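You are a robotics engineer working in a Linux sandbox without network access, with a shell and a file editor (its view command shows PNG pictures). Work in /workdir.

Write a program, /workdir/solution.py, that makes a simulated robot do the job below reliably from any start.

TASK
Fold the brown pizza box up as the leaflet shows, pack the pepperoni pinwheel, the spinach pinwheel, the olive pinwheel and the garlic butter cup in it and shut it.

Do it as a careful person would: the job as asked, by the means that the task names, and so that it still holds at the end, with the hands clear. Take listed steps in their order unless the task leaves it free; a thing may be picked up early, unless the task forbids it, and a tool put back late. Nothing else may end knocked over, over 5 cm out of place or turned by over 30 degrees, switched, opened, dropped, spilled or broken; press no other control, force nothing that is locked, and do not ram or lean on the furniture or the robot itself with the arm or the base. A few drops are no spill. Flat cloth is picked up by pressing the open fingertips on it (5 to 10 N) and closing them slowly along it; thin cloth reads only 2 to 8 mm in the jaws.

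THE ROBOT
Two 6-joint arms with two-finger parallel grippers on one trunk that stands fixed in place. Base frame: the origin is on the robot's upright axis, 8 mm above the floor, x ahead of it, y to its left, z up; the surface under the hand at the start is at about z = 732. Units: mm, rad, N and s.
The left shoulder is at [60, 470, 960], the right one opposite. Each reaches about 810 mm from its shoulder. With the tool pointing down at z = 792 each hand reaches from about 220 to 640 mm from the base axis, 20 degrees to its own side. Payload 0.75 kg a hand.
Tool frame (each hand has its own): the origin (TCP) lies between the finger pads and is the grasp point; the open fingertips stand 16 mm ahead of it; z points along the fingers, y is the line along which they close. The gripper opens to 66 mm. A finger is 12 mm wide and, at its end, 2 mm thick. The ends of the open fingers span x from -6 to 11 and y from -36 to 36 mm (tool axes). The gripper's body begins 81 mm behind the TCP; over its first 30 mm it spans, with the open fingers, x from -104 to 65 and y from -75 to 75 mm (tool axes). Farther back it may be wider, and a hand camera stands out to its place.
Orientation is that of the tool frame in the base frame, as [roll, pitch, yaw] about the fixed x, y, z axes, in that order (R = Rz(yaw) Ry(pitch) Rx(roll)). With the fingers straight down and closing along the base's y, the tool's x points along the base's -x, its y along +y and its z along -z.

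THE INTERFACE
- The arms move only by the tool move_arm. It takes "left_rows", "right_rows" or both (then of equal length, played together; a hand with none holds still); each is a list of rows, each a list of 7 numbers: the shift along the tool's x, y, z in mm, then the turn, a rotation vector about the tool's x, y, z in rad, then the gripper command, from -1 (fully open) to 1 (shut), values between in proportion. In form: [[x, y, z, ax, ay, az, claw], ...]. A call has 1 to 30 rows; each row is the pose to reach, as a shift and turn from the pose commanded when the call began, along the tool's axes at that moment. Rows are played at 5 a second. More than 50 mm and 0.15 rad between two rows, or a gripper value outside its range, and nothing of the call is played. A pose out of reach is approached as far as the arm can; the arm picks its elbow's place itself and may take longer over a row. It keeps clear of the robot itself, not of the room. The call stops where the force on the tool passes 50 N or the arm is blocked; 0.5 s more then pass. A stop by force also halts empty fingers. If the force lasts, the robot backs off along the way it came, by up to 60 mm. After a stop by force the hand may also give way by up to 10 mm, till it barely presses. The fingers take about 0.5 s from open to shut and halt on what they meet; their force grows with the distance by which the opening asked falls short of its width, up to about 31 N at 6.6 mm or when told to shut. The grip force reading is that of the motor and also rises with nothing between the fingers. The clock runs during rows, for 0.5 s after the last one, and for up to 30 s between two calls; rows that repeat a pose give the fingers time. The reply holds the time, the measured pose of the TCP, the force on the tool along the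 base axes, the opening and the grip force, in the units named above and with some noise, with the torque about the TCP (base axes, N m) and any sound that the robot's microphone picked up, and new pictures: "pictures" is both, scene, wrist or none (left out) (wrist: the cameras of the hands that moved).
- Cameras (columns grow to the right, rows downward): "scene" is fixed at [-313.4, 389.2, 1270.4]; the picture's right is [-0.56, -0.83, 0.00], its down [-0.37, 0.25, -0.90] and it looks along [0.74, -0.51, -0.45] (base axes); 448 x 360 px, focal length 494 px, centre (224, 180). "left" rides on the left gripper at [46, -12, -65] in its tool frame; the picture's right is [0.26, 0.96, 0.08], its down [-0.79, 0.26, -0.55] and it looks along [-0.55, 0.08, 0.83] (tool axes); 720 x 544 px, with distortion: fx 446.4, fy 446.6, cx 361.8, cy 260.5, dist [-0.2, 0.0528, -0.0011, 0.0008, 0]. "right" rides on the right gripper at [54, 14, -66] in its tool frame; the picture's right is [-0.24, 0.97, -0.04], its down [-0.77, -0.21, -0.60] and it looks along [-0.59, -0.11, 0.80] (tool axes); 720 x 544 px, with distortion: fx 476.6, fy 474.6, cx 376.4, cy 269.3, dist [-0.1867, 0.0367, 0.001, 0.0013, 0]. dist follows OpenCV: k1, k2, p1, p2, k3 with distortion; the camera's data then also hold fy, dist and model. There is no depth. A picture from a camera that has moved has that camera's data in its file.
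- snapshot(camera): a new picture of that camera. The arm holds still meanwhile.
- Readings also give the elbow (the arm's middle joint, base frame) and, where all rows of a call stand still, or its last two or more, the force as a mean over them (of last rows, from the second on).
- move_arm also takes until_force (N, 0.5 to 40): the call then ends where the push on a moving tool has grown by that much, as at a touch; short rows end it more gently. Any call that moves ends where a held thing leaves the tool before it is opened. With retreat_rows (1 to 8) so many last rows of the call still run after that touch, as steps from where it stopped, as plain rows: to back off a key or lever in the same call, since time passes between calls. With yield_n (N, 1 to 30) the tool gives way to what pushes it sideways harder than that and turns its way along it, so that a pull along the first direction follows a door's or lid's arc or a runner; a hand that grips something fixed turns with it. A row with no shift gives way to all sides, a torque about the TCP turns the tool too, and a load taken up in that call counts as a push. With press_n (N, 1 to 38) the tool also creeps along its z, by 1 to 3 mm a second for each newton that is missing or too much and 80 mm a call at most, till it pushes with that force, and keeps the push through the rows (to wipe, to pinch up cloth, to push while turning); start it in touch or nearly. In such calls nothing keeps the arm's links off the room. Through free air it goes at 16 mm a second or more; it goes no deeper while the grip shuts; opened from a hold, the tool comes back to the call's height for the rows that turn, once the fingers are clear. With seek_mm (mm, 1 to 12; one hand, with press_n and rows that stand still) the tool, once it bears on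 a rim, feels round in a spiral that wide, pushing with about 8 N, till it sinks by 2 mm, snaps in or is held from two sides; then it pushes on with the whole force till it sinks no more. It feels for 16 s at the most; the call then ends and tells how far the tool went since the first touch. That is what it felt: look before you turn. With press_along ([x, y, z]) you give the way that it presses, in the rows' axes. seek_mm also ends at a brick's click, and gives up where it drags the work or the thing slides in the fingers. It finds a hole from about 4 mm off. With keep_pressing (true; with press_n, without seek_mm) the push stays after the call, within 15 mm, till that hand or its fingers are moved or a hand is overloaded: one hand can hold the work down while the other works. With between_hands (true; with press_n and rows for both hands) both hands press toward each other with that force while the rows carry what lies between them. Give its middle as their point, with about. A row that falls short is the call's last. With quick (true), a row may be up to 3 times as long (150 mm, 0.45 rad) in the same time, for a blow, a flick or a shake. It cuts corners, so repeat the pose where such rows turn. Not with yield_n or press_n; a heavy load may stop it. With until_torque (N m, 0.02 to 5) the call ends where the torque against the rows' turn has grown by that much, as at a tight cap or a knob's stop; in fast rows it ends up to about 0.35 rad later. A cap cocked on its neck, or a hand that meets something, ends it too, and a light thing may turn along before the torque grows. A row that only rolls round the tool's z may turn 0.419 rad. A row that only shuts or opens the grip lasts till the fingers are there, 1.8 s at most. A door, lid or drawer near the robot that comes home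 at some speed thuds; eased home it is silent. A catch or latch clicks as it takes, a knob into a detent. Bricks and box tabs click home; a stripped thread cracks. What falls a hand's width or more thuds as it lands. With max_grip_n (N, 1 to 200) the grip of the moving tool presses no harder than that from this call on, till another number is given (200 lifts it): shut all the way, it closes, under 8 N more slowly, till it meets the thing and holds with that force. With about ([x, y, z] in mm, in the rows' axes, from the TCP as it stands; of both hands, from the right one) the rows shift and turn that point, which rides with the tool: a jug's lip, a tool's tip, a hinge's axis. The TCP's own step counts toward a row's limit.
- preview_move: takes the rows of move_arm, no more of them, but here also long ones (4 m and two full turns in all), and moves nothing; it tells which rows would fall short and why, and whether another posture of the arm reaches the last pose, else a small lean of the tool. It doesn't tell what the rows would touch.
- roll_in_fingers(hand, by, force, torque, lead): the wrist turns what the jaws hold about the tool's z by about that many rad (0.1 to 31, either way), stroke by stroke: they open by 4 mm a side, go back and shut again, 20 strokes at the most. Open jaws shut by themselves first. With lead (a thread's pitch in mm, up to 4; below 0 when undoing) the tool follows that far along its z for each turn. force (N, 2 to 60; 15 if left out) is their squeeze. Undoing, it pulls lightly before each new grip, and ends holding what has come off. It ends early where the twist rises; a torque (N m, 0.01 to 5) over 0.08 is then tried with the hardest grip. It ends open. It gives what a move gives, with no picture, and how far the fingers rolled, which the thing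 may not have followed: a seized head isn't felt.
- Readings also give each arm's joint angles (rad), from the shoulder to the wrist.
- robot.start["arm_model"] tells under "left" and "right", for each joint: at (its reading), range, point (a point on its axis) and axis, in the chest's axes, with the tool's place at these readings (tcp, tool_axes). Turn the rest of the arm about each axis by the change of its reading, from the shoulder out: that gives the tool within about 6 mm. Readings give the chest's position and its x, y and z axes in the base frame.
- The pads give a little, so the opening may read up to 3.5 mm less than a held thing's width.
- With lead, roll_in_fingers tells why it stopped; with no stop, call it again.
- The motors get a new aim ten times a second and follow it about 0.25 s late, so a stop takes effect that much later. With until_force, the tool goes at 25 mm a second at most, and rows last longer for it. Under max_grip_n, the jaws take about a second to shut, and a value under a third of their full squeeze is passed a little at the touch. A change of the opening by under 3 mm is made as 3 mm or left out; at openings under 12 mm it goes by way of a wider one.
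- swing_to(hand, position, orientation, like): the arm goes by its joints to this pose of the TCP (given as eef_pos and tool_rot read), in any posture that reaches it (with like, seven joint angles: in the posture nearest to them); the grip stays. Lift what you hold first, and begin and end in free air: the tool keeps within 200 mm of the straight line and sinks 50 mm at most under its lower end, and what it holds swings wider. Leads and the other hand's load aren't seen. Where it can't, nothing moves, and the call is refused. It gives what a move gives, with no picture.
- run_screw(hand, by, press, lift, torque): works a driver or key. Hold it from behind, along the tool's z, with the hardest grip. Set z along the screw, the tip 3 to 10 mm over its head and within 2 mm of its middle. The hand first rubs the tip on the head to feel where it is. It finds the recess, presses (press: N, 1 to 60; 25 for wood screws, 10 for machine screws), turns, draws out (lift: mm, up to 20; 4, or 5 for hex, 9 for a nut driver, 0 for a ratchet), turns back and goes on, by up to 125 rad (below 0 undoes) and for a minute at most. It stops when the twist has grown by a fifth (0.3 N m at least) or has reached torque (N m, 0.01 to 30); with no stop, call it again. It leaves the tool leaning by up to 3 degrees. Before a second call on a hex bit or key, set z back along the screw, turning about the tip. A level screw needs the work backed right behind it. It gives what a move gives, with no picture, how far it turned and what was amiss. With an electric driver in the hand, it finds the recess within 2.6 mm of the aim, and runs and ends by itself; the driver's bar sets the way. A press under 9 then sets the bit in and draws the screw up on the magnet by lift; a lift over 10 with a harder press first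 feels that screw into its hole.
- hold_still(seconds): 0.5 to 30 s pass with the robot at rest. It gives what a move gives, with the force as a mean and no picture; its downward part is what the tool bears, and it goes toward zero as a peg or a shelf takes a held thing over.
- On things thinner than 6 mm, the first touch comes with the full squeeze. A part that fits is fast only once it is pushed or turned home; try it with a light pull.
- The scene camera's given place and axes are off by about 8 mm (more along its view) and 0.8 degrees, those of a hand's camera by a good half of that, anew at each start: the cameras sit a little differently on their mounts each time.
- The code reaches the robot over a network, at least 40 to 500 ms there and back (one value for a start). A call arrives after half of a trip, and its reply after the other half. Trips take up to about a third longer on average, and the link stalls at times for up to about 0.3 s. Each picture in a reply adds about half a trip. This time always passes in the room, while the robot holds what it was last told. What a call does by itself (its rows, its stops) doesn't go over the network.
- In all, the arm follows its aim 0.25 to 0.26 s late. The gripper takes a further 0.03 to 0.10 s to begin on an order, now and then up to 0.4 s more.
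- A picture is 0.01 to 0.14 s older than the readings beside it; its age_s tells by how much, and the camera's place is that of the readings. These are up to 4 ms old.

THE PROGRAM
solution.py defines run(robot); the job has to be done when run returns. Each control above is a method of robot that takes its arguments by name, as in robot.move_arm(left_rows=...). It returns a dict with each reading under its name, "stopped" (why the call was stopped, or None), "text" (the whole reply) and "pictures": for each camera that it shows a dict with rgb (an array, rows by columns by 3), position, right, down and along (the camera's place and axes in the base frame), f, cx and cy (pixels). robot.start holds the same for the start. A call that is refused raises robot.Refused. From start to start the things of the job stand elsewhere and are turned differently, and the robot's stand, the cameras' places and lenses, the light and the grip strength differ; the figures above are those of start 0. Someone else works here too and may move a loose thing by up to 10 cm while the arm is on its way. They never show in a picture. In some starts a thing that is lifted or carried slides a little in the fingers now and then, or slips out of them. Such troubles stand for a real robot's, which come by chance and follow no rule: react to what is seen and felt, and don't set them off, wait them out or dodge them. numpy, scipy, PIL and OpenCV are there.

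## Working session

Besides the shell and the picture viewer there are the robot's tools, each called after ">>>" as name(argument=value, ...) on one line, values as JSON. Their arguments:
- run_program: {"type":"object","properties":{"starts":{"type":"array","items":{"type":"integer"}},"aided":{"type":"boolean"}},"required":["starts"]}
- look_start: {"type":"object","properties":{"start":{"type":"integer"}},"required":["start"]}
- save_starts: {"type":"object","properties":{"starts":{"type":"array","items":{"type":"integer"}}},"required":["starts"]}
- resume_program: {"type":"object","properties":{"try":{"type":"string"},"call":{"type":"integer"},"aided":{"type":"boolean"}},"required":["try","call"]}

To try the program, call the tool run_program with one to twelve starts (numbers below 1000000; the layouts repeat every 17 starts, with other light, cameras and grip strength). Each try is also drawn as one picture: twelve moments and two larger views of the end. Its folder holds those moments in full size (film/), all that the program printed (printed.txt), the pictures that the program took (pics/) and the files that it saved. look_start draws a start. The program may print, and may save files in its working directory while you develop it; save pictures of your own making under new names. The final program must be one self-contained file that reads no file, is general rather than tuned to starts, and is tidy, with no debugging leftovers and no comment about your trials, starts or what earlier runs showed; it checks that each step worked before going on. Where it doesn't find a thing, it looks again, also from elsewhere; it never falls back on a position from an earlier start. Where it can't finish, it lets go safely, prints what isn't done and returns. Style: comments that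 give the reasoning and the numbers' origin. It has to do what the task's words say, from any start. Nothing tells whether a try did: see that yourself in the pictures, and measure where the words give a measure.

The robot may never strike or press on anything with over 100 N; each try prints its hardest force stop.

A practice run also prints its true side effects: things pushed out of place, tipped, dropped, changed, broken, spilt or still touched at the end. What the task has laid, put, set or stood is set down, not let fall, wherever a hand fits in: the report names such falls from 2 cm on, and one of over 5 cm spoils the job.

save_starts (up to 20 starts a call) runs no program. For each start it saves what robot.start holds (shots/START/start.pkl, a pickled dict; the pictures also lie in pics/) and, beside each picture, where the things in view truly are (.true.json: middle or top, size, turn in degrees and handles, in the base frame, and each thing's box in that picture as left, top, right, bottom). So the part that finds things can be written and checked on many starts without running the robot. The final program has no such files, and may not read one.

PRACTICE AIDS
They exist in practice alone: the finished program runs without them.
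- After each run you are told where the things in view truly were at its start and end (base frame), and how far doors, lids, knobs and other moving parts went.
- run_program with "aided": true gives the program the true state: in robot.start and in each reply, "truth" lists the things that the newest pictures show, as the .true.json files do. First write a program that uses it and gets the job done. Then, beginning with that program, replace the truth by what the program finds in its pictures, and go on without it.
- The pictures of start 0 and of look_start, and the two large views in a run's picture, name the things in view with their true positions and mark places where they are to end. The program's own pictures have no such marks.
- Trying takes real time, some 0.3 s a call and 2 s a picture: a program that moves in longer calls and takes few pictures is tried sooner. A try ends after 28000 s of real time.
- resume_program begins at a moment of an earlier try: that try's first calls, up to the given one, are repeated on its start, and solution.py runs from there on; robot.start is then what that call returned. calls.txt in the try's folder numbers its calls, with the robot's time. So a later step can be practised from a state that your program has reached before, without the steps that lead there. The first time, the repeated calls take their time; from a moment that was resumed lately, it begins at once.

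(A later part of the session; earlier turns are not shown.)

```bash
cd /workdir && cat src/10_geom.py src/20_arm.py src/70_job.py src/90_run.py
```

```text
"""Folds the pizza box, packs the three pinwheels and the cup in it and shuts it.

The order is the leaflet's: sides, ears, front wall, inner wall with its tabs, back wall, wings and flap, lid.
One hand presses the box on the table while the other folds. Neither reaches all round the blank, so both slide
it to a good place before each fold; the food is first put aside to make room for that.

Three things shape the program:
- The joints are soft and their readings are off by degrees. So arms and cameras are first calibrated on the flat
  blank, and every move is planned in joint angles, with a lead for sag, friction and the force that is wanted.
- The box is followed as a model of hinged panels, fitted to the edges in the hands' pictures. That finds it again
  when it has moved, and tells after each fold whether it holds.
- Card springs back, so each crease is bent well past its angle and kept there for some seconds.

Lengths are in mm, speeds in mm/s and forces in N. Joint angles are in rad, other angles in degrees.
"""
import itertools
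import re
from contextlib import suppress
from functools import partial

import cv2
import numpy as np
from scipy.optimize import least_squares
from scipy.spatial.transform import Rotation

HANDS = ("left", "right")
X, Y, Z = np.eye(3)
LEVEL = X + Y  # as a factor, it drops the height


class Failed(Exception):
    """A step could not be finished; the text says which."""


# --------------------------------------------------------------------------- geometry

def vec(*values):
    return np.array(values, float)


def unit(v):
    return v / (np.linalg.norm(v, axis=-1, keepdims=True) + 1e-12)


def dot(a, b):
    return (a * b).sum(-1)


def norm(v):
    return np.linalg.norm(v, axis=-1)


def sin(degrees):
    return np.sin(np.radians(degrees))


def cos(degrees):
    return np.cos(np.radians(degrees))


def rot(rotvec):
    return cv2.Rodrigues(np.asarray(rotvec, float))[0]


def turn(axis, degrees):
    return rot(np.asarray(axis, float) * np.radians(degrees))


def rotvec(matrix):
    return Rotation.from_matrix(matrix).as_rotvec()


def frame(axes=np.eye(3), origin=(0, 0, 0)):
    """A rigid pose as a 4 x 4 matrix."""
    pose = np.eye(4)
    pose[:3, :3], pose[:3, 3] = axes, origin
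    return pose


def shift(by):
    return frame(origin=by)


def inverse(pose):
    return frame(pose[:3, :3].T, -pose[:3, :3].T @ pose[:3, 3])


def apply(pose, points):
    return np.asarray(points, float) @ pose[:3, :3].T + pose[:3, 3]


def apply_all(poses, points):
    """Like `apply`, for a stack of poses."""
    return points @ np.swapaxes(poses[..., :3, :3], -1, -2) + poses[..., None, :3, 3]


def nudge(change):
    """A small pose change from three shifts in mm and three turns in mrad."""
    return frame(rot(change[3:6] / 1000), change[:3])


def hinge(point, axis, degrees):
    """The turn about a line."""
    axes = turn(axis, degrees)
    return frame(axes, point - axes @ point)


def pointing(along, camera_side):
    """Tool axes with the fingers along one direction and the camera toward another."""
    z = unit(np.asarray(along, float))
    y = unit(np.cross(z, camera_side))
    return np.column_stack([np.cross(y, z), y, z])


def leaning(toward, degrees, camera_side):
    """Tool axes with the fingers down and the hand's body leaning toward a level direction."""
    return pointing(-sin(degrees) * unit(toward) - cos(degrees) * Z, camera_side)


# --------------------------------------------------------------------------- arms

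OPEN = 66.0  # the gripper's widest opening
FULL_GRIP = 200  # the max_grip_n that lifts the limit
ROWS_PER_S, ROWS_PER_CALL = 5, 30
WRIST_TO_TOOL = 200  # rounded, from the arm's model
TIP = vec(3, 0, 16.2)  # middle of the shut fingertips in the tool frame
# Points on the hand's rail, on its camera and on the housing opposite (tool frame).
HAND = np.array([point for block in (((-33, 33), (-75, 75), (-110, -81)), ((40, 65), (-26, 26), (-85, -58)),
                                     ((-104, -55), (-24, 24), (-135, -93)))
                 for point in itertools.product(*(np.linspace(*span, 3) for span in block))])
BENCH_X, BENCH_Z = 175, 850  # the robot keeps its hands out of what is both nearer and lower than this


def clear_of_bench(pose):
    """Whether the robot will take a true pose, with a margin for the joints' offsets."""
    points = apply(pose, HAND)
    return not np.any((points[:, 0] < BENCH_X + 11) & (points[:, 2] < BENCH_Z + 8))


def kept_off_bench(command):
    """A command, shifted ahead if the robot would balk at it; a push can put it centimetres from the hand."""
    points = apply(command, HAND)
    low = np.clip((BENCH_Z + 16 - points[:, 2]) / 10, 0, 1)
    return shift(np.max(low * (BENCH_X + 5 - points[:, 0]), initial=0) * X) @ command


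def tip_at(point, axes, side=0.0):
    """The tool pose that puts a fingertip, `side` mm along the tool's y, on a point."""
    return frame(axes, np.asarray(point, float) - axes @ (TIP + side * Y))


class Arm:
    """Kinematics of one arm, with the errors of its joints.

    Joint angles are always as the motors read them. `read_pose` is the pose that the robot
    would report for them, `pose` the true one, which differs by the joints' zero offsets.
    """

    JOINTS = [0, 1, 3, 4, 5, 6]  # the third of the seven readings is a dummy
    # A joint stops short of its command by sag * load + direction * (drag + load_drag * |load|),
    # in rad, with the load of gravity in N m. These are fitted to command less reading in free air.
    SAG = vec(0, 3.2, 1.6, 12, 2.5, 0) / 1000
    DRAG = vec(2.8, 9, 5.3, 1.9, 4, 2) / 1000
    LOAD_DRAG = vec(0, 1.4, 0.5, 2.2, 0, 0) / 1000
    STIFFNESS = vec(150, 195, 300, 50, 120, 30)  # N m / rad, fitted to the force against a table

    def __init__(self, name, start):
        model, chest = start["arm_model"][name], np.array(start["chest position"])
        self.name, self.side = name, 1 if name == "left" else -1
        self.zero = np.array(model["at"])[self.JOINTS]
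        self.range = np.array(model["range"])[self.JOINTS] + [0.01, -0.01]
        self.limits = self.range + [0.07, -0.07]  # for planning, with room for offsets and leads
        self.limits[1, 1] = self.range[1, 1]  # this one bounds the reach on the table
        self.limits[2, 0] = 0.3  # the elbow is straight at 0.2 rad
        self.limits[5] = self.range[5]  # the roll needs hardly any lead
        self.points = np.array(model["point"])[self.JOINTS] + chest
        self.axes = unit(np.array(model["axis"])[self.JOINTS])
        self.tool = frame(rot(rotvec(np.array(model["tool_axes"]).T)), model["tcp"] + chest)
        self.offsets = np.zeros(6)
        self.read(start)
        self.command = self.read_pose(self.q)  # the pose that the robot was last told
        self.aim = self.q.copy()  # where the joints are meant to be
        self.heading = np.zeros(6)  # which way each joint went last, -1 to 1
        self.push = np.zeros(3)  # the force that the tool is meant to exert
        self.opening = OPEN

    def read(self, reply):
        read = frame(Rotation.from_euler("xyz", reply[self.name + "_tool_rot"]).as_matrix(),
                     reply[self.name + "_eef_pos"])
        # The pose is reported more finely than the angles, so these are refined from it.
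        angles = np.array(reply[self.name + "_joint angles"])[self.JOINTS]
        self.q = self.angles_for(read, angles)[0]
        self.gap = reply[self.name + "_finger_gap"]

    def _chain(self, q):
        """The tool's pose, and each joint's point and axis."""
        axes, origin, points, directions = np.eye(3), np.zeros(3), [], []
        for point, axis, angle in zip(self.points, self.axes, q - self.zero):
            points.append(axes @ point + origin)
            directions.append(axes @ axis)
            axes = axes @ rot(axis * angle)
            origin = points[-1] - axes @ point
        return frame(axes, origin) @ self.tool, np.array(points), np.array(directions)

    def read_pose(self, q):
        return self._chain(q)[0]

    def pose(self, q=None):
        return self.read_pose((self.q if q is None else q) + self.offsets)

    @property
    def lag(self):
        """From where the fingertips are to where they are meant to be."""
        return apply(self.pose(self.aim), TIP) - apply(self.pose(), TIP)

    @property
    def felt_height(self):
        """From where the table was expected to where a fingertip meets it; the cameras err by up to 5 mm."""
        return np.clip(-self.lag[2], -5, 5) * Z

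    def angles_for(self, target, q, limited=False):
        """Damped least squares from q: the angles that give this `read_pose`, and by how many mm they miss it."""
        lever = WRIST_TO_TOOL  # weighs turns against shifts
        for _ in range(40):
            pose, points, axes = self._chain(q)
            error = np.r_[target[:3, 3] - pose[:3, 3], lever * rotvec(target[:3, :3] @ pose[:3, :3].T)]
            if norm(error) < 0.05:
                break
            jacobian = np.vstack([np.cross(axes, pose[:3, 3] - points).T, lever * axes.T])
            step = np.linalg.solve(jacobian.T @ jacobian + 30 * np.eye(6), jacobian.T @ error)
            q = q + step / max(1, np.abs(step).max() / 0.4)
            if limited:
                q = np.clip(q, *self.limits.T + self.offsets)
        return q, norm(error)

    def solve(self, target, near=None):
        """Joint angles for a true pose, and by how many mm they miss it."""
        if near is not None:
            q, miss = self.angles_for(target, near + self.offsets, limited=True)
            return q - self.offsets, miss
        for roll in (0, 2, -2):  # elbow up and wrist bent down; the roll may lie either way round
            q, miss = self.solve(target, vec(0.7, 0.4, 1.2, 0, 1.2, roll))
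            if miss < 0.1:
                break
        return q, miss

    def reaches(self, pose):
        return self.solve(pose)[1] < 0.1

    def lead(self, q, heading, push):
        """How far the command has to lie beyond q to get there and exert this force."""
        pose, points, axes = self._chain(q)
        # Upper arm, forearm and hand: the last joint that bears each, and estimates of its kg and its middle.
        links = ((1, 0.8, 0.4 * points[1] + 0.6 * points[2]), (2, 0.75, 0.4 * points[2] + 0.6 * points[4]),
                 (5, 0.95, apply(pose, (15, 0, -125))))
        load = sum(9.81e-3 * mass * np.cross(axes, middle - points)[:, 2] * (np.arange(6) <= last)
                   for last, mass, middle in links)
        torque = np.cross(axes, apply(pose, TIP) - points) @ push / 1000
        return self.SAG * load + heading * (self.DRAG + self.LOAD_DRAG * np.abs(load)) + torque / self.STIFFNESS


class Way:
    """A way for one arm from where it is meant to be, as steps of joint angles, opening and force."""

    def __init__(self, arm):
        self.arm = arm
        self.steps = [np.r_[arm.aim, arm.opening, arm.push]]

    def _add(self, angles, opening, push):
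        before = self.steps[-1][6:]
        after = np.r_[before[0] if opening is None else opening, before[1:] if push is None else push]
        self.steps += list(np.hstack([angles, np.linspace(before, after, len(angles) + 1)[1:]]))
        return self

    def _reach(self, pose, near):
        q, miss = self.arm.solve(pose, near)
        if miss > 3:
            raise Failed(f"the {self.arm.name} hand cannot reach {pose[:3, 3].round()}")
        return q

    def line(self, pose, speed=100, opening=None, push=None):
        """Straight to a true pose at so many mm/s; a turn counts by what it moves at 120 mm."""
        q = self.steps[-1][:6]
        begin = self.arm.pose(q)
        move, spin = pose[:3, 3] - begin[:3, 3], rotvec(begin[:3, :3].T @ pose[:3, :3])
        count = int(max(norm(move), 120 * norm(spin)) * ROWS_PER_S / speed) + 1
        angles = []
        for part in np.arange(1, count + 1) / count:
            q = self._reach(frame(begin[:3, :3] @ rot(spin * part), begin[:3, 3] + move * part), q)
            angles.append(q)
        return self._add(angles, opening, push)

    def through(self, poses, push=None):
        """One row for each true pose, so that two hands can keep in step."""
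        angles = [self.steps[-1][:6]]
        for pose in poses:
            angles.append(self._reach(pose, angles[-1]))
        return self._add(angles[1:], None, push)

    def swing(self, pose, opening=None):
        """By the joints to a true pose; for free air, where the wrist may have to unwind."""
        begin, end = self.steps[-1][:6], self._reach(pose, None)
        count = int(np.abs(end - begin).max() / 0.1) + 1
        return self._add(np.linspace(begin, end, count + 1)[1:], opening, np.zeros(3))

    def stay(self, rows=2, opening=None, push=None):
        """Keeps the pose, while opening and force change evenly to those given."""
        return self._add([self.steps[-1][:6]] * rows, opening, push)

    def by(self, move, speed=100, opening=None, push=None):
        return self.line(shift(move) @ self.end, speed, opening, push)

    @property
    def end(self):
        return self.arm.pose(self.steps[-1][:6])


class Rig:
    """Plays ways on the robot and keeps the arms' readings."""

    def __init__(self, robot):
        self.robot = robot
        self.arms = {name: Arm(name, robot.start) for name in HANDS}
        self.reply = robot.start
        self.clicked = False  # nothing clicks in this job but the tabs

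    def _call(self, control, **arguments):
        """Makes one call. Where the robot stopped since it thinks a held thing gone, this gives that row."""
        try:
            self.reply = control(**arguments)
        except self.robot.Refused as refusal:
            raise Failed(f"a move was refused: {refusal}") from None
        self.clicked |= "click" in self.reply["text"]
        for arm in self.arms.values():
            arm.read(self.reply)
        stop = self.reply["stopped"] or ""
        if "left the tool" in stop:
            return int((re.findall(r"row (\d+)", stop) or [1])[0])
        if stop or "out of reach" in self.reply["text"]:
            raise Failed(stop or "a pose was out of reach")
        return None

    def _set_commands(self):
        """Rows count from a command that is never reported and that any stop changes, for both arms.

        A short absolute move makes it known again.
        """
        for _ in range(3):
            if not any([self._call(self.robot.swing_to, hand=arm.name, position=arm.command[:3, 3].tolist(),
                                   orientation=Rotation.from_matrix(arm.command[:3, :3]).as_euler("xyz").tolist(),
                                   like=np.insert(arm.q, 2, 0).tolist()) for arm in self.arms.values()]):
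                return
        raise Failed("the arms keep stopping")

    def anchor(self):
        """Begins afresh from where the arms are, without any push."""
        for arm in self.arms.values():
            arm.command = shift(3 * Z) @ arm.read_pose(arm.q)  # a little higher, as the arm will sag
        self._set_commands()
        for arm in self.arms.values():
            arm.aim, arm.push = arm.q.copy(), np.zeros(3)

    @staticmethod
    def _commands(way, length):
        """The commands, as joint angles and opening, that make the arm follow a way."""
        arm, steps = way.arm, way.steps + way.steps[-1:] * (length - len(way.steps))
        commands = [np.r_[arm.angles_for(arm.command, arm.aim)[0], arm.opening]]
        for before, step in zip(steps, steps[1:]):
            # Spreading a reversal over 4 mrad keeps the command from jumping when a joint hardly moves.
            arm.heading = np.clip(arm.heading + (step - before)[:6] / 0.002, -1, 1)
            angles = step[:6] + arm.lead(step[:6], arm.heading, step[7:])
            commands.append(np.r_[np.clip(angles, *arm.range.T), step[6]])
        arm.aim, arm.opening, arm.push = steps[-1][:6], steps[-1][6], steps[-1][7:]
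        return np.array(commands)

    def play(self, *ways, is_lost=lambda: False, **options):
        """Plays one way, or one for each arm together.

        The robot also takes card that a finger slides off for a held thing that is gone, so after such
        a stop the rest is played, unless `is_lost` agrees.
        """
        length = max(len(way.steps) for way in ways)
        commands = {way.arm: self._commands(way, length) for way in ways}
        rows = {arm: [] for arm in commands}
        for index in range(1, length):
            jumps = [inverse(arm.read_pose(c[index - 1, :6])) @ arm.read_pose(c[index, :6])
                     for arm, c in commands.items()]
            # A row may be 50 mm and 0.15 rad long.
            parts = 1 + int(max(max(norm(jump[:3, 3]) / 40, norm(rotvec(jump[:3, :3])) / 0.14) for jump in jumps))
            for arm, c in commands.items():
                rows[arm] += [(kept_off_bench(arm.read_pose(row[:6])), np.clip(row[6], 0, OPEN))
                              for row in np.linspace(c[index - 1], c[index], parts + 1)[1:]]
        while rows[ways[0].arm]:
            call = {}
            for arm in rows:
                back = inverse(arm.command)
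                call[arm.name + "_rows"] = [
                    np.r_[(back @ pose)[:3, 3], rotvec((back @ pose)[:3, :3]), 1 - 2 * opening / OPEN].tolist()
                    for pose, opening in rows[arm][:ROWS_PER_CALL]]
            stopped_at = self._call(self.robot.move_arm, **call, **options)
            for arm in rows:
                played = rows[arm][:stopped_at or ROWS_PER_CALL]
                arm.command, rows[arm] = played[-1][0], rows[arm][len(played):]
            if stopped_at and is_lost():
                self.anchor()
                return
            if stopped_at:
                self._set_commands()

    def wait(self, seconds):
        if self._call(self.robot.hold_still, seconds=seconds):
            self._set_commands()


# --------------------------------------------------------------------------- looking and moving about

class Station:
    """The robot at the table: it knows where the box is, and how to get the hands there."""

    def __init__(self, robot):
        self.rig = Rig(robot)
        self.left, self.right = self.arms = [self.rig.arms[name] for name in HANDS]
        self.cameras = {arm: HandCamera(self.rig, arm) for arm in self.arms}
        self.play = self.rig.play
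        self.box = Box(shift((380, -150, 742)))  # the middle of the area in which it is searched for
        self.surveys = []

    @property
    def table(self):
        return self.box.pose[2, 3] - HALF_CARD

    def other(self, arm):
        return self.left if arm is self.right else self.right

    def lifted(self, pose, height):
        """The pose, raised if need be till the fingertips are so high over the table."""
        return shift(max(0, self.table + height - apply(pose, TIP)[2]) * Z) @ pose

    def away(self, arm, pose=None):
        """A way up from the work and to a pose in free air; without one, to the arm's own side."""
        way = Way(arm).stay(2 if arm.push.any() else 1, push=0 * Z)
        corners = np.vstack([apply(self.box.panel(name), panel.corners) for name, panel in PANELS.items()])
        near = corners[norm((corners - way.end[:3, 3]) * LEVEL) < 180, 2]  # the open lid may stand in the way
        raised = self.lifted(way.end, max(110, near.max(initial=0) + 40 - self.table))
        # It rises a little toward the shoulder, so that an arm at full stretch can do it too.
        way.line(shift(10 * unit((arm.points[0] - raised[:3, 3]) * LEVEL)) @ raised, 150)
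        return way.swing(frame(pointing(-Z, -Y), (350, arm.side * 330, 930)) if pose is None else pose, OPEN)

    def over(self, arm, pose, opening=OPEN, height=75):
        """A way that lifts the hand over the walls and brings it above a pose.

        The arm follows a quarter of a second late, so it pauses at each corner.
        """
        way = Way(arm).stay(2 if arm.push.any() else 1, push=0 * Z)
        if norm(way.end[:3, 3] - pose[:3, 3]) < 20:
            height = 15
        above = self.lifted(pose, height)
        way.line(self.lifted(way.end, height)).stay(1)
        if np.abs(arm.solve(above)[0] - arm.aim).max() < 1:
            return way.line(above, 150, opening).stay(1)
        way.line(self.lifted(way.end, height + 30))  # a long swing by the joints dips in its middle
        return way.swing(shift(30 * Z) @ above, opening).stay(1).line(above)

    def let_go(self):
        """After trouble: opens both hands, draws them back along their fingers and takes them away."""
        for _ in range(3):
            with suppress(Failed):
                self.rig.anchor()
                self.play(*(Way(arm).stay(3, max(arm.opening, min(arm.gap + 20, OPEN))) for arm in self.arms),
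                          max_grip_n=FULL_GRIP)
                for arm in self.arms:
                    back = arm.pose() @ shift(-80 * Z)
                    if arm.reaches(back) and clear_of_bench(back):
                        self.play(Way(arm).line(back, 50))
                self.play(*(self.away(arm) for arm in self.arms))
                return

    def view_from(self, arm, *vantage):
        """A list of one view from a vantage, or of none if the arm cannot get there."""
        pose = self.cameras[arm].vantage(*vantage)
        if not arm.reaches(pose):
            return []
        self.play(self.away(arm, pose).stay(1))
        return [self.cameras[arm].look()]

    def survey_blank(self, height):
        """Looks at the flat blank with the wrists turned every way, and calibrates on all such views so far.

        Tells whether both hands then see it where it should be.
        """
        views = []
        for arm in (self.right, self.left):
            self.play(self.away(self.other(arm), frame(pointing(-Z, -X), (330, -arm.side * 450, 960))))
            along = np.clip(apply(inverse(self.box.pose), arm.points[0])[1] / 5, -20, 100)  # toward its own end
            for roll, short, higher in ((-145, 120, 90), (-75, 40, 0), (0, -60, 60),
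                                        (0, 200, 0), (75, 40, 0), (145, 200, 0)):
                views += self.view_from(arm, apply(self.box.pose, (0, along, 0)), roll, short, height + higher)
        self.surveys.append((Box(self.box.pose), views))
        calibrate(list(self.cameras.values()), self.surveys)
        self.box = Box(self.surveys[-1][0].pose)
        return all(borne_out([view for view in views if view.camera.arm is arm], self.box, points=300)
                   for arm in self.arms)

    def find_blank(self):
        """Finds the blank roughly in the first pictures; if closer views disagree, searches those instead."""
        pictures = self.rig.robot.start["pictures"]
        views = [View(pictures["scene"])] + [self.cameras[arm].view(pictures[arm.name]) for arm in self.arms]
        self.rig.anchor()
        for _ in range(3):
            self.box = search(views, self.box, (160, 300), 32)
            if self.survey_blank(350):
                return
            views = self.surveys.pop()[1]
        raise Failed("no flat box is seen with its lid toward the right hand")

    def look(self, arms, creases=None, views=()):
        """Checks from where these hands are that the box is about as thought; if it is not, looks from above.

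        `creases` gives the range of each crease whose angle is not known.
        """
        views = [*views, *(self.cameras[arm].look() for arm in arms)]
        box = fit_box(views, self.box, creases or {}, 3 if creases else 0)
        if box is None:
            held = any(arm.push.any() for arm in self.arms)
            self.look_from_above(creases, views if held else [])
        else:
            self.box = box

    def look_from_above(self, creases=None, views=()):
        """Finds the box anew with the free hands, from up to three sides.

        Unless a hand holds it, someone may have moved it by 100 mm.
        """
        free = [arm for arm in self.arms if not arm.push.any()]
        views, box = list(views), None
        for roll in (0, 70, -70):
            for arm in free:
                views += self.view_from(arm, apply(self.box.pose, (0, 90 * arm.side - 60, 0)), roll)
            box = fit_box(views, self.box, creases or {}, 130 if len(free) == 2 else 14)
            if box is not None:
                break
        self.play(*(self.away(arm) for arm in free))
        if box is None:
            raise Failed("the box cannot be made out")
        self.box = box


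# --------------------------------------------------------------------------- the job

class Job(Packer):
    """The steps of the job, and what is done when one of them fails."""

    def begin(self):
        self.find_blank()
        # Where the blank lies farther out than the places by the edge, the table may begin farther out too.
        self.outward = max(0, self.box.pose[0, 3] - 412)

    def centre_blank(self):
        """The joints' errors change with posture, so the calibration is repeated where the work is done."""
        self.move_box("far side")
        if not self.survey_blank(310):
            self.surveys.pop()
            raise Failed("the views of the blank do not agree")
        for _, views in self.surveys:
            views.clear()  # they take much memory
        self.play(*(self.away(arm) for arm in self.arms))

    def steps(self):
        """What is to be done, in the leaflet's order: its name, how, and the creases that it moves."""
        def folds(action, *names):
            return [(f"folding the {name}", partial(action, name), [name]) for name in names]

        return [
            ("finding the box", self.begin, []),
            ("putting the food aside", self.clear_table, []),
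            ("bringing the blank between the hands", self.centre_blank, []),
            *folds(self.raise_side, "far side", "near side"),
            *folds(self.fold_ear, "far front ear", "near front ear", "far back ear", "near back ear"),
            ("raising the front wall", self.raise_front, ["front"]),
            ("rolling the inner wall over", self.finish_front, []),
            ("folding up the back wall", self.crease_back, ["back", "lid"]),
            *folds(self.fold_wing, "far wing", "near wing"),
            ("folding in the flap", self.fold_flap, ["flap"]),
            ("raising the lid", self.open_lid, ["back", "lid"]),
            ("packing the food", self.pack, []),
            ("shutting the lid", self.shut, ["back", "lid"]),
        ]

    def attempt(self, action, creases):
        """Gives a step three tries. Each new one begins from a fresh look and places the box more exactly."""
        self.leeway = 1
        for _ in range(2):
            try:
                return action()
            except Failed:
                self.let_go()
                self.leeway, self.slippery = 0.6, False
                if self.surveys:
                    self.look_from_above({name: (-36 * name.endswith("ear"), 120) for name in creases})
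        return action()


def run(robot):
    job = Job(robot)
    steps = job.steps()
    for index, (_, action, creases) in enumerate(steps):
        try:
            job.attempt(action, creases)
        except Failed as trouble:
            job.let_go()
            print(f"Stopped: {trouble}. Not done: {', '.join(name for name, _, _ in steps[index:])}.")
            return
    print("The box is folded, packed and shut.")
```

```bash
cd /workdir && cat src/40_box.py; cat dev/sim2.py; cat mk
```

```text
# --------------------------------------------------------------------------- the box

# The box's frame: the origin is the middle of its floor, half way through the card; x points to
# the side that is far from the robot, y to the front wall, z up. All figures are those of the
# flat blank, measured in rectified pictures.
HALF_CARD = 1.5
SIDE, SIDE_EDGE = 91.0, 141.5
EAR = 93.5
FRONT, WALL_TOP, INNER, INNER_EDGE = 97.0, 147.3, 154.4, 202.0
BACK, LID, FLAP, FLAP_EDGE = -97.0, -147.5, -329.0, -371.0
WING, WING_EDGE = 86.3, 128.2
LOCKED = 90  # a crease given exactly this angle is held there by its neighbours
RIM_STEP = 5  # between the points of an outline


def _panels():
    """Name: (parent, a point on the crease, its axis, the convex outline, the outline's cut edges)."""
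    def band(x0, y0, x1, y1):
        return [(-x0, y0), (x0, y0), (x1, y1), (-x1, y1)]

    panels = {
        "floor": (None, (0, 0), X, band(SIDE, BACK, SIDE, FRONT), ()),
        "front": ("floor", (0, FRONT), X, band(92.5, FRONT, 92.5, WALL_TOP), (1, 3)),
        "top": ("front", (0, WALL_TOP), X, band(88, WALL_TOP, 88, INNER), ()),
        "inner": ("top", (0, INNER), X, band(88, INNER, 85.5, INNER_EDGE), (1, 2, 3)),
        "back": ("floor", (0, BACK), -X, band(SIDE, BACK, SIDE, LID), (1, 3)),
        "lid": ("back", (0, LID), -X, band(WING, LID, WING, FLAP), ()),
        "flap": ("lid", (0, FLAP), -X, band(81, FLAP, 70, FLAP_EDGE), (1, 2, 3)),
    }
    for name, s in (("far", 1), ("near", -1)):
        half = {
            "side": ("floor", (SIDE, 0), -s * Y,
                     [(SIDE, -EAR), (SIDE_EDGE, -EAR), (SIDE_EDGE, EAR), (SIDE, EAR)], (1,)),
            "front ear": (name + " side", (0, EAR), X,
                          [(94, EAR), (139.3, EAR), (139.3, 133), (130, 152), (94, 152)], (1, 2, 3, 4)),
            "back ear": (name + " side", (0, -EAR), -X,
                         [(94, -EAR), (139.3, -EAR), (139.3, -131), (130, -150), (94, -150)], (1, 2, 3, 4)),
            "tab": ("inner", (0, INNER_EDGE), X, [(33, INNER_EDGE), (67, INNER_EDGE), (67, 205), (33, 205)], (2,)),
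            "wing": ("lid", (WING, 0), -s * Y, [(WING, -322), (WING, -152.5), (101, -160), (112, -171), (121, -185),
                                                (WING_EDGE, -200), (WING_EDGE, -305.7)], (1, 2, 3, 4, 5, 6)),
        }
        for part, (parent, point, axis, outline, cuts) in half.items():
            mirrored = [(s * x, y) for x, y in outline]
            panels[f"{name} {part}"] = (parent, (s * point[0], point[1]), axis, mirrored, cuts)
    return panels


class Panel:
    """A flat piece of card, in the frame of the flat blank."""

    def __init__(self, parent, point, axis, outline, cuts):
        self.parent, self.point, self.axis = parent, vec(*point, 0), axis
        self.corners = np.array([(x, y, 0.0) for x, y in outline])
        sides = np.roll(self.corners, -1, 0) - self.corners
        normals = unit(np.cross(sides, Z))
        normals *= np.sign(dot(self.corners - self.corners.mean(0), normals))[:, None]
        # The panel is where normal . point <= bound for all its faces, the two broad ones last.
        self.normals = np.vstack([normals, Z, -Z])
        self.bounds = np.r_[dot(self.corners, normals), HALF_CARD, HALF_CARD]
        counts = (norm(sides) / RIM_STEP).astype(int)
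        side = np.repeat(np.arange(len(sides)), counts)
        part = np.concatenate([(np.arange(count) + 0.5) / max(count, 1) for count in counts])
        self.rim = self.corners[side] + sides[side] * part[:, None]
        self.rim_normals, self.rim_is_cut = normals[side], np.isin(side, cuts)

    def outside_by(self, points):
        """How far points in the panel's plane lie outside its outline; below 0 inside."""
        return (points @ self.normals[:-2].T - self.bounds[:-2]).max(-1)

    def depth(self, eye, rays):
        """How far along each ray the panel is met; infinite where it is missed."""
        slopes = rays @ self.normals.T + 1e-12
        crossings = (self.bounds - self.normals @ eye) / slopes
        enter, leave = np.where(slopes < 0, crossings, 0).max(-1), np.where(slopes > 0, crossings, np.inf).min(-1)
        return np.where(enter < leave, enter, np.inf)


PANELS = {name: Panel(*data) for name, data in _panels().items()}


def hanging_on(creases):
    """The panels that these creases move."""
    names = list(creases)
    for name, panel in PANELS.items():
        if panel.parent in names and name not in names:
            names.append(name)
    return names


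class Box:
    """Where the box stands, and how far each crease is folded, in degrees."""

    def __init__(self, pose, angles=None):
        self.pose = pose
        self.angles = dict(angles or dict.fromkeys(PANELS, 0.0))

    def folded(self, angles):
        return Box(self.pose, {**self.angles, **angles})

    def slid(self, x, y, yaw):
        return Box(self.pose @ frame(turn(Z, yaw), (x, y, 0)), self.angles)

    def panel(self, name):
        """The pose that takes a panel from the flat blank to where it is."""
        panel = PANELS[name]
        if panel.parent is None:
            return self.pose
        return self.panel(panel.parent) @ hinge(panel.point, panel.axis, self.angles[name])

    def off_floor(self, points):
        """How far points lie beside the box's floor, as seen from above; below 0 on it."""
        return PANELS["floor"].outside_by(apply(inverse(self.pose), points))

    def depth(self, eye, points):
        """How far from the eye the nearest card is, looking toward each point."""
        rays, poses = unit(points - eye), {name: self.panel(name) for name in PANELS}
        return np.min([PANELS[name].depth(apply(inverse(pose), eye), rays @ pose[:3, :3])
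                       for name, pose in poses.items()], 0)


import numpy as np,itertools
d=np.radians
def pol(r,a): return (r*np.cos(d(a)),r*np.sin(d(a)))
def timeline(path):
    fe,path=path[0],path[1:]
    # (x,z,lean,speed,fx,fz)
    P=[(*pol(105,a)[:1],pol(105,a)[1]-4,16,6+a/3,-8*np.cos(d(a))-3*np.sin(d(a)),-8*np.sin(d(a))+3*np.cos(d(a))) for a in np.linspace(2.5,fe,8)]+path
    T=[0]
    for a,b in zip(P,P[1:]): T.append(T[-1]+max(.2,max(np.hypot(b[0]-a[0],b[1]-a[1]),120*d(abs(b[2]-a[2])))/b[3]))
    return np.array(T),np.array(P)[:,[0,1,2,4,5]]
def sim(cases):
    n=len(cases); TL=[timeline(c[0]) for c in cases]; mu=np.array([c[1] for c in cases]); err=np.array([c[2] for c in cases],float)
    ts=np.arange(0,max(t[-1] for t,_ in TL)+.3,.01)
    C=np.array([[np.interp(ts,t,p[:,k]) for k in range(5)] for t,p in TL]).transpose(2,1,0)
    C[:,:3]+=err.T[None]*np.clip(ts/1.5,0,1)[:,None,None]
    a1=np.full(n,d(2.5)); a2=a1.copy(); r=np.zeros((2,n)); f=C[0,0]+1j*C[0,1]; L1,L2=54,51; dt=4e-4; K=4; S=np.zeros((5,n)); prev=None; hf=np.zeros((2,n)); worst=np.zeros(n); fmax=np.zeros(n); out={}
    th0=np.array([a1,a2-a1])
    for i,c in enumerate(C):
        u=np.exp(1j*d(85-c[2]))
        for _ in range(25):
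            e1,e2=np.exp(1j*a1),np.exp(1j*a2); h=L1*e1; F=0; Q1=0; Q2=0; cur=[]
            cons=[]
            for k,(o,e,L) in enumerate(((0,e1,L1),(h,e2,L2))):
                l=(f-o)/e; pen=(l.imag+1.5)*(l.real>-1.5*k)*(l.real<L+1.5*(1-k))*(l.imag<3)*((k==0)|(L-l.real>l.imag+1.5)); cons.append((k,f,1j*e,e,pen,l.real))
            for k,p in ((1,h+e2*(L2-1.5j)),(0,h-1.5j*np.exp(.5j*(a1+a2)))):
                l=(p-f)/u; pen=-l.imag*(l.real>0)*(l.imag>-6); cons.append((k,p,1j*u,u,pen,-l.real))
            for j,(k,p,nn,tt,pen,s) in enumerate(cons):
                N=K*np.maximum(pen,0); cur.append(s)
                if prev: S[j]=np.clip(S[j]+K*(s-prev[j]),-mu*N,mu*N)
                G=N*nn+S[j]*tt; F=F+G
                if k: Q1=Q1+(np.conj(h)*G).imag; Q2=Q2+(np.conj(p-h)*G).imag
                else: Q1=Q1+(np.conj(p)*G).imag
            prev=cur; th=np.array([a1,a2-a1]); hf=np.clip(hf+2000*(th-th0),-12,12); th0=th
            M=np.array([[172],[86]])*(th-r)+hf
            a1=np.maximum(0,a1+dt*(Q1-M[0]+M[1])/(.004*L1**2)); a2=a2+dt*(Q2-M[1])/(.003*L2**2)
            f=f+dt*(-F+.9*(c[0]+1j*c[1]-f)+c[3]+1j*c[4])/.06
        thr=d(np.array([[13],[26]])); r+=np.maximum(.6*th-r,0)*(th>thr)*.01/4; r=np.maximum(r,.5*(th-1.3*thr))
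        worst=np.maximum(worst,np.degrees(th[1]))
        if ts[i]>TL[0][0][7]+1.5: fmax=np.maximum(fmax,abs(F))
        if abs(ts[i]-TL[0][0][7])<.006: out['prise']=np.degrees(th).round()
    return np.degrees(th).round(),worst.round(),out['prise'],fmax.round()

def path(fe,l,first,low,deep,z):
    return [fe,(*pol(*first),l,35,-1,0),(*low,l,50,-1,0),(deep,z,l,50,-1,0),(deep-2,24,l,40,-1,0),(18,36,38,40,-3,0),(1.5,40,38,40,-5,0)]
K=[(fe,l,first,low,deep,z) for fe in (20,14) for l in (38,44) for first in ((100,30),(98,32),(100,36)) for low,deep,z in (((60,7),32,8),((75,7),36,8))]
MU=(.9,1.2,1.4,1.6,1.9,2.3,3); E=[(0,0,0),(-3,4,-4),(3,-3,3),(-3,-3,-4),(3,4,4),(-6,4,0)]
th,w,p,fm=sim([(path(*k),m,e) for k in K for m in MU for e in E])
ok=((th[0]>75)&(th[1]<40)).reshape(len(K),len(MU),len(E)); fm=fm.reshape(ok.shape)
for k,o,f in zip(K,ok,fm): print(k,'max mu',[([0]+list(MU))[int(np.cumprod(c).sum())] for c in o.T],f[2].max())
#!/usr/bin/env python3
"""./mk step,from-to,... [run_prefix after_step] [-n] : builds the dev solution.py (optionally for resume_program); -n = no retries"""
import sys,glob,pickle,base64,ast,os,re
os.chdir('/workdir'); nr='-n' in sys.argv; A=[a for a in sys.argv if a!='-n']
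src=''.join(open(f).read() for f in sorted(glob.glob('src/*.py'))+['dev/dbg.py','dev/dev.py','dev/exp.py'])
K=re.search(r"KEYS='(.*?)'",src)[1].split(); steps=[]
for a in A[1].split(','): steps+=K if a=='all' else K[K.index(a.split('-')[0]):K.index(a.split('-')[1])+1] if '-' in a else [a]
base,state=0,None
if len(A)>2:
    state=[]
    for r,k in zip(A[2::2],A[3::2]):
        d=glob.glob('runs/'+r.replace('_','*'))[0]; b,st=pickle.load(open(f'{d}/after_{k}.pkl','rb')); print('resume',d,b)
        t=float(re.search(r' (\d+)s\] DONE '+k+r'\b',open(d+'/printed.txt').read())[1]); state.append((t,b,k,base64.b64encode(pickle.dumps(st))))
src+=f"\nBASE={base}\nSTATE={state!r}\nSTEPS={steps}\nNORETRY={nr}\n"
ast.parse(src); open('solution.py','w').write(src)
```

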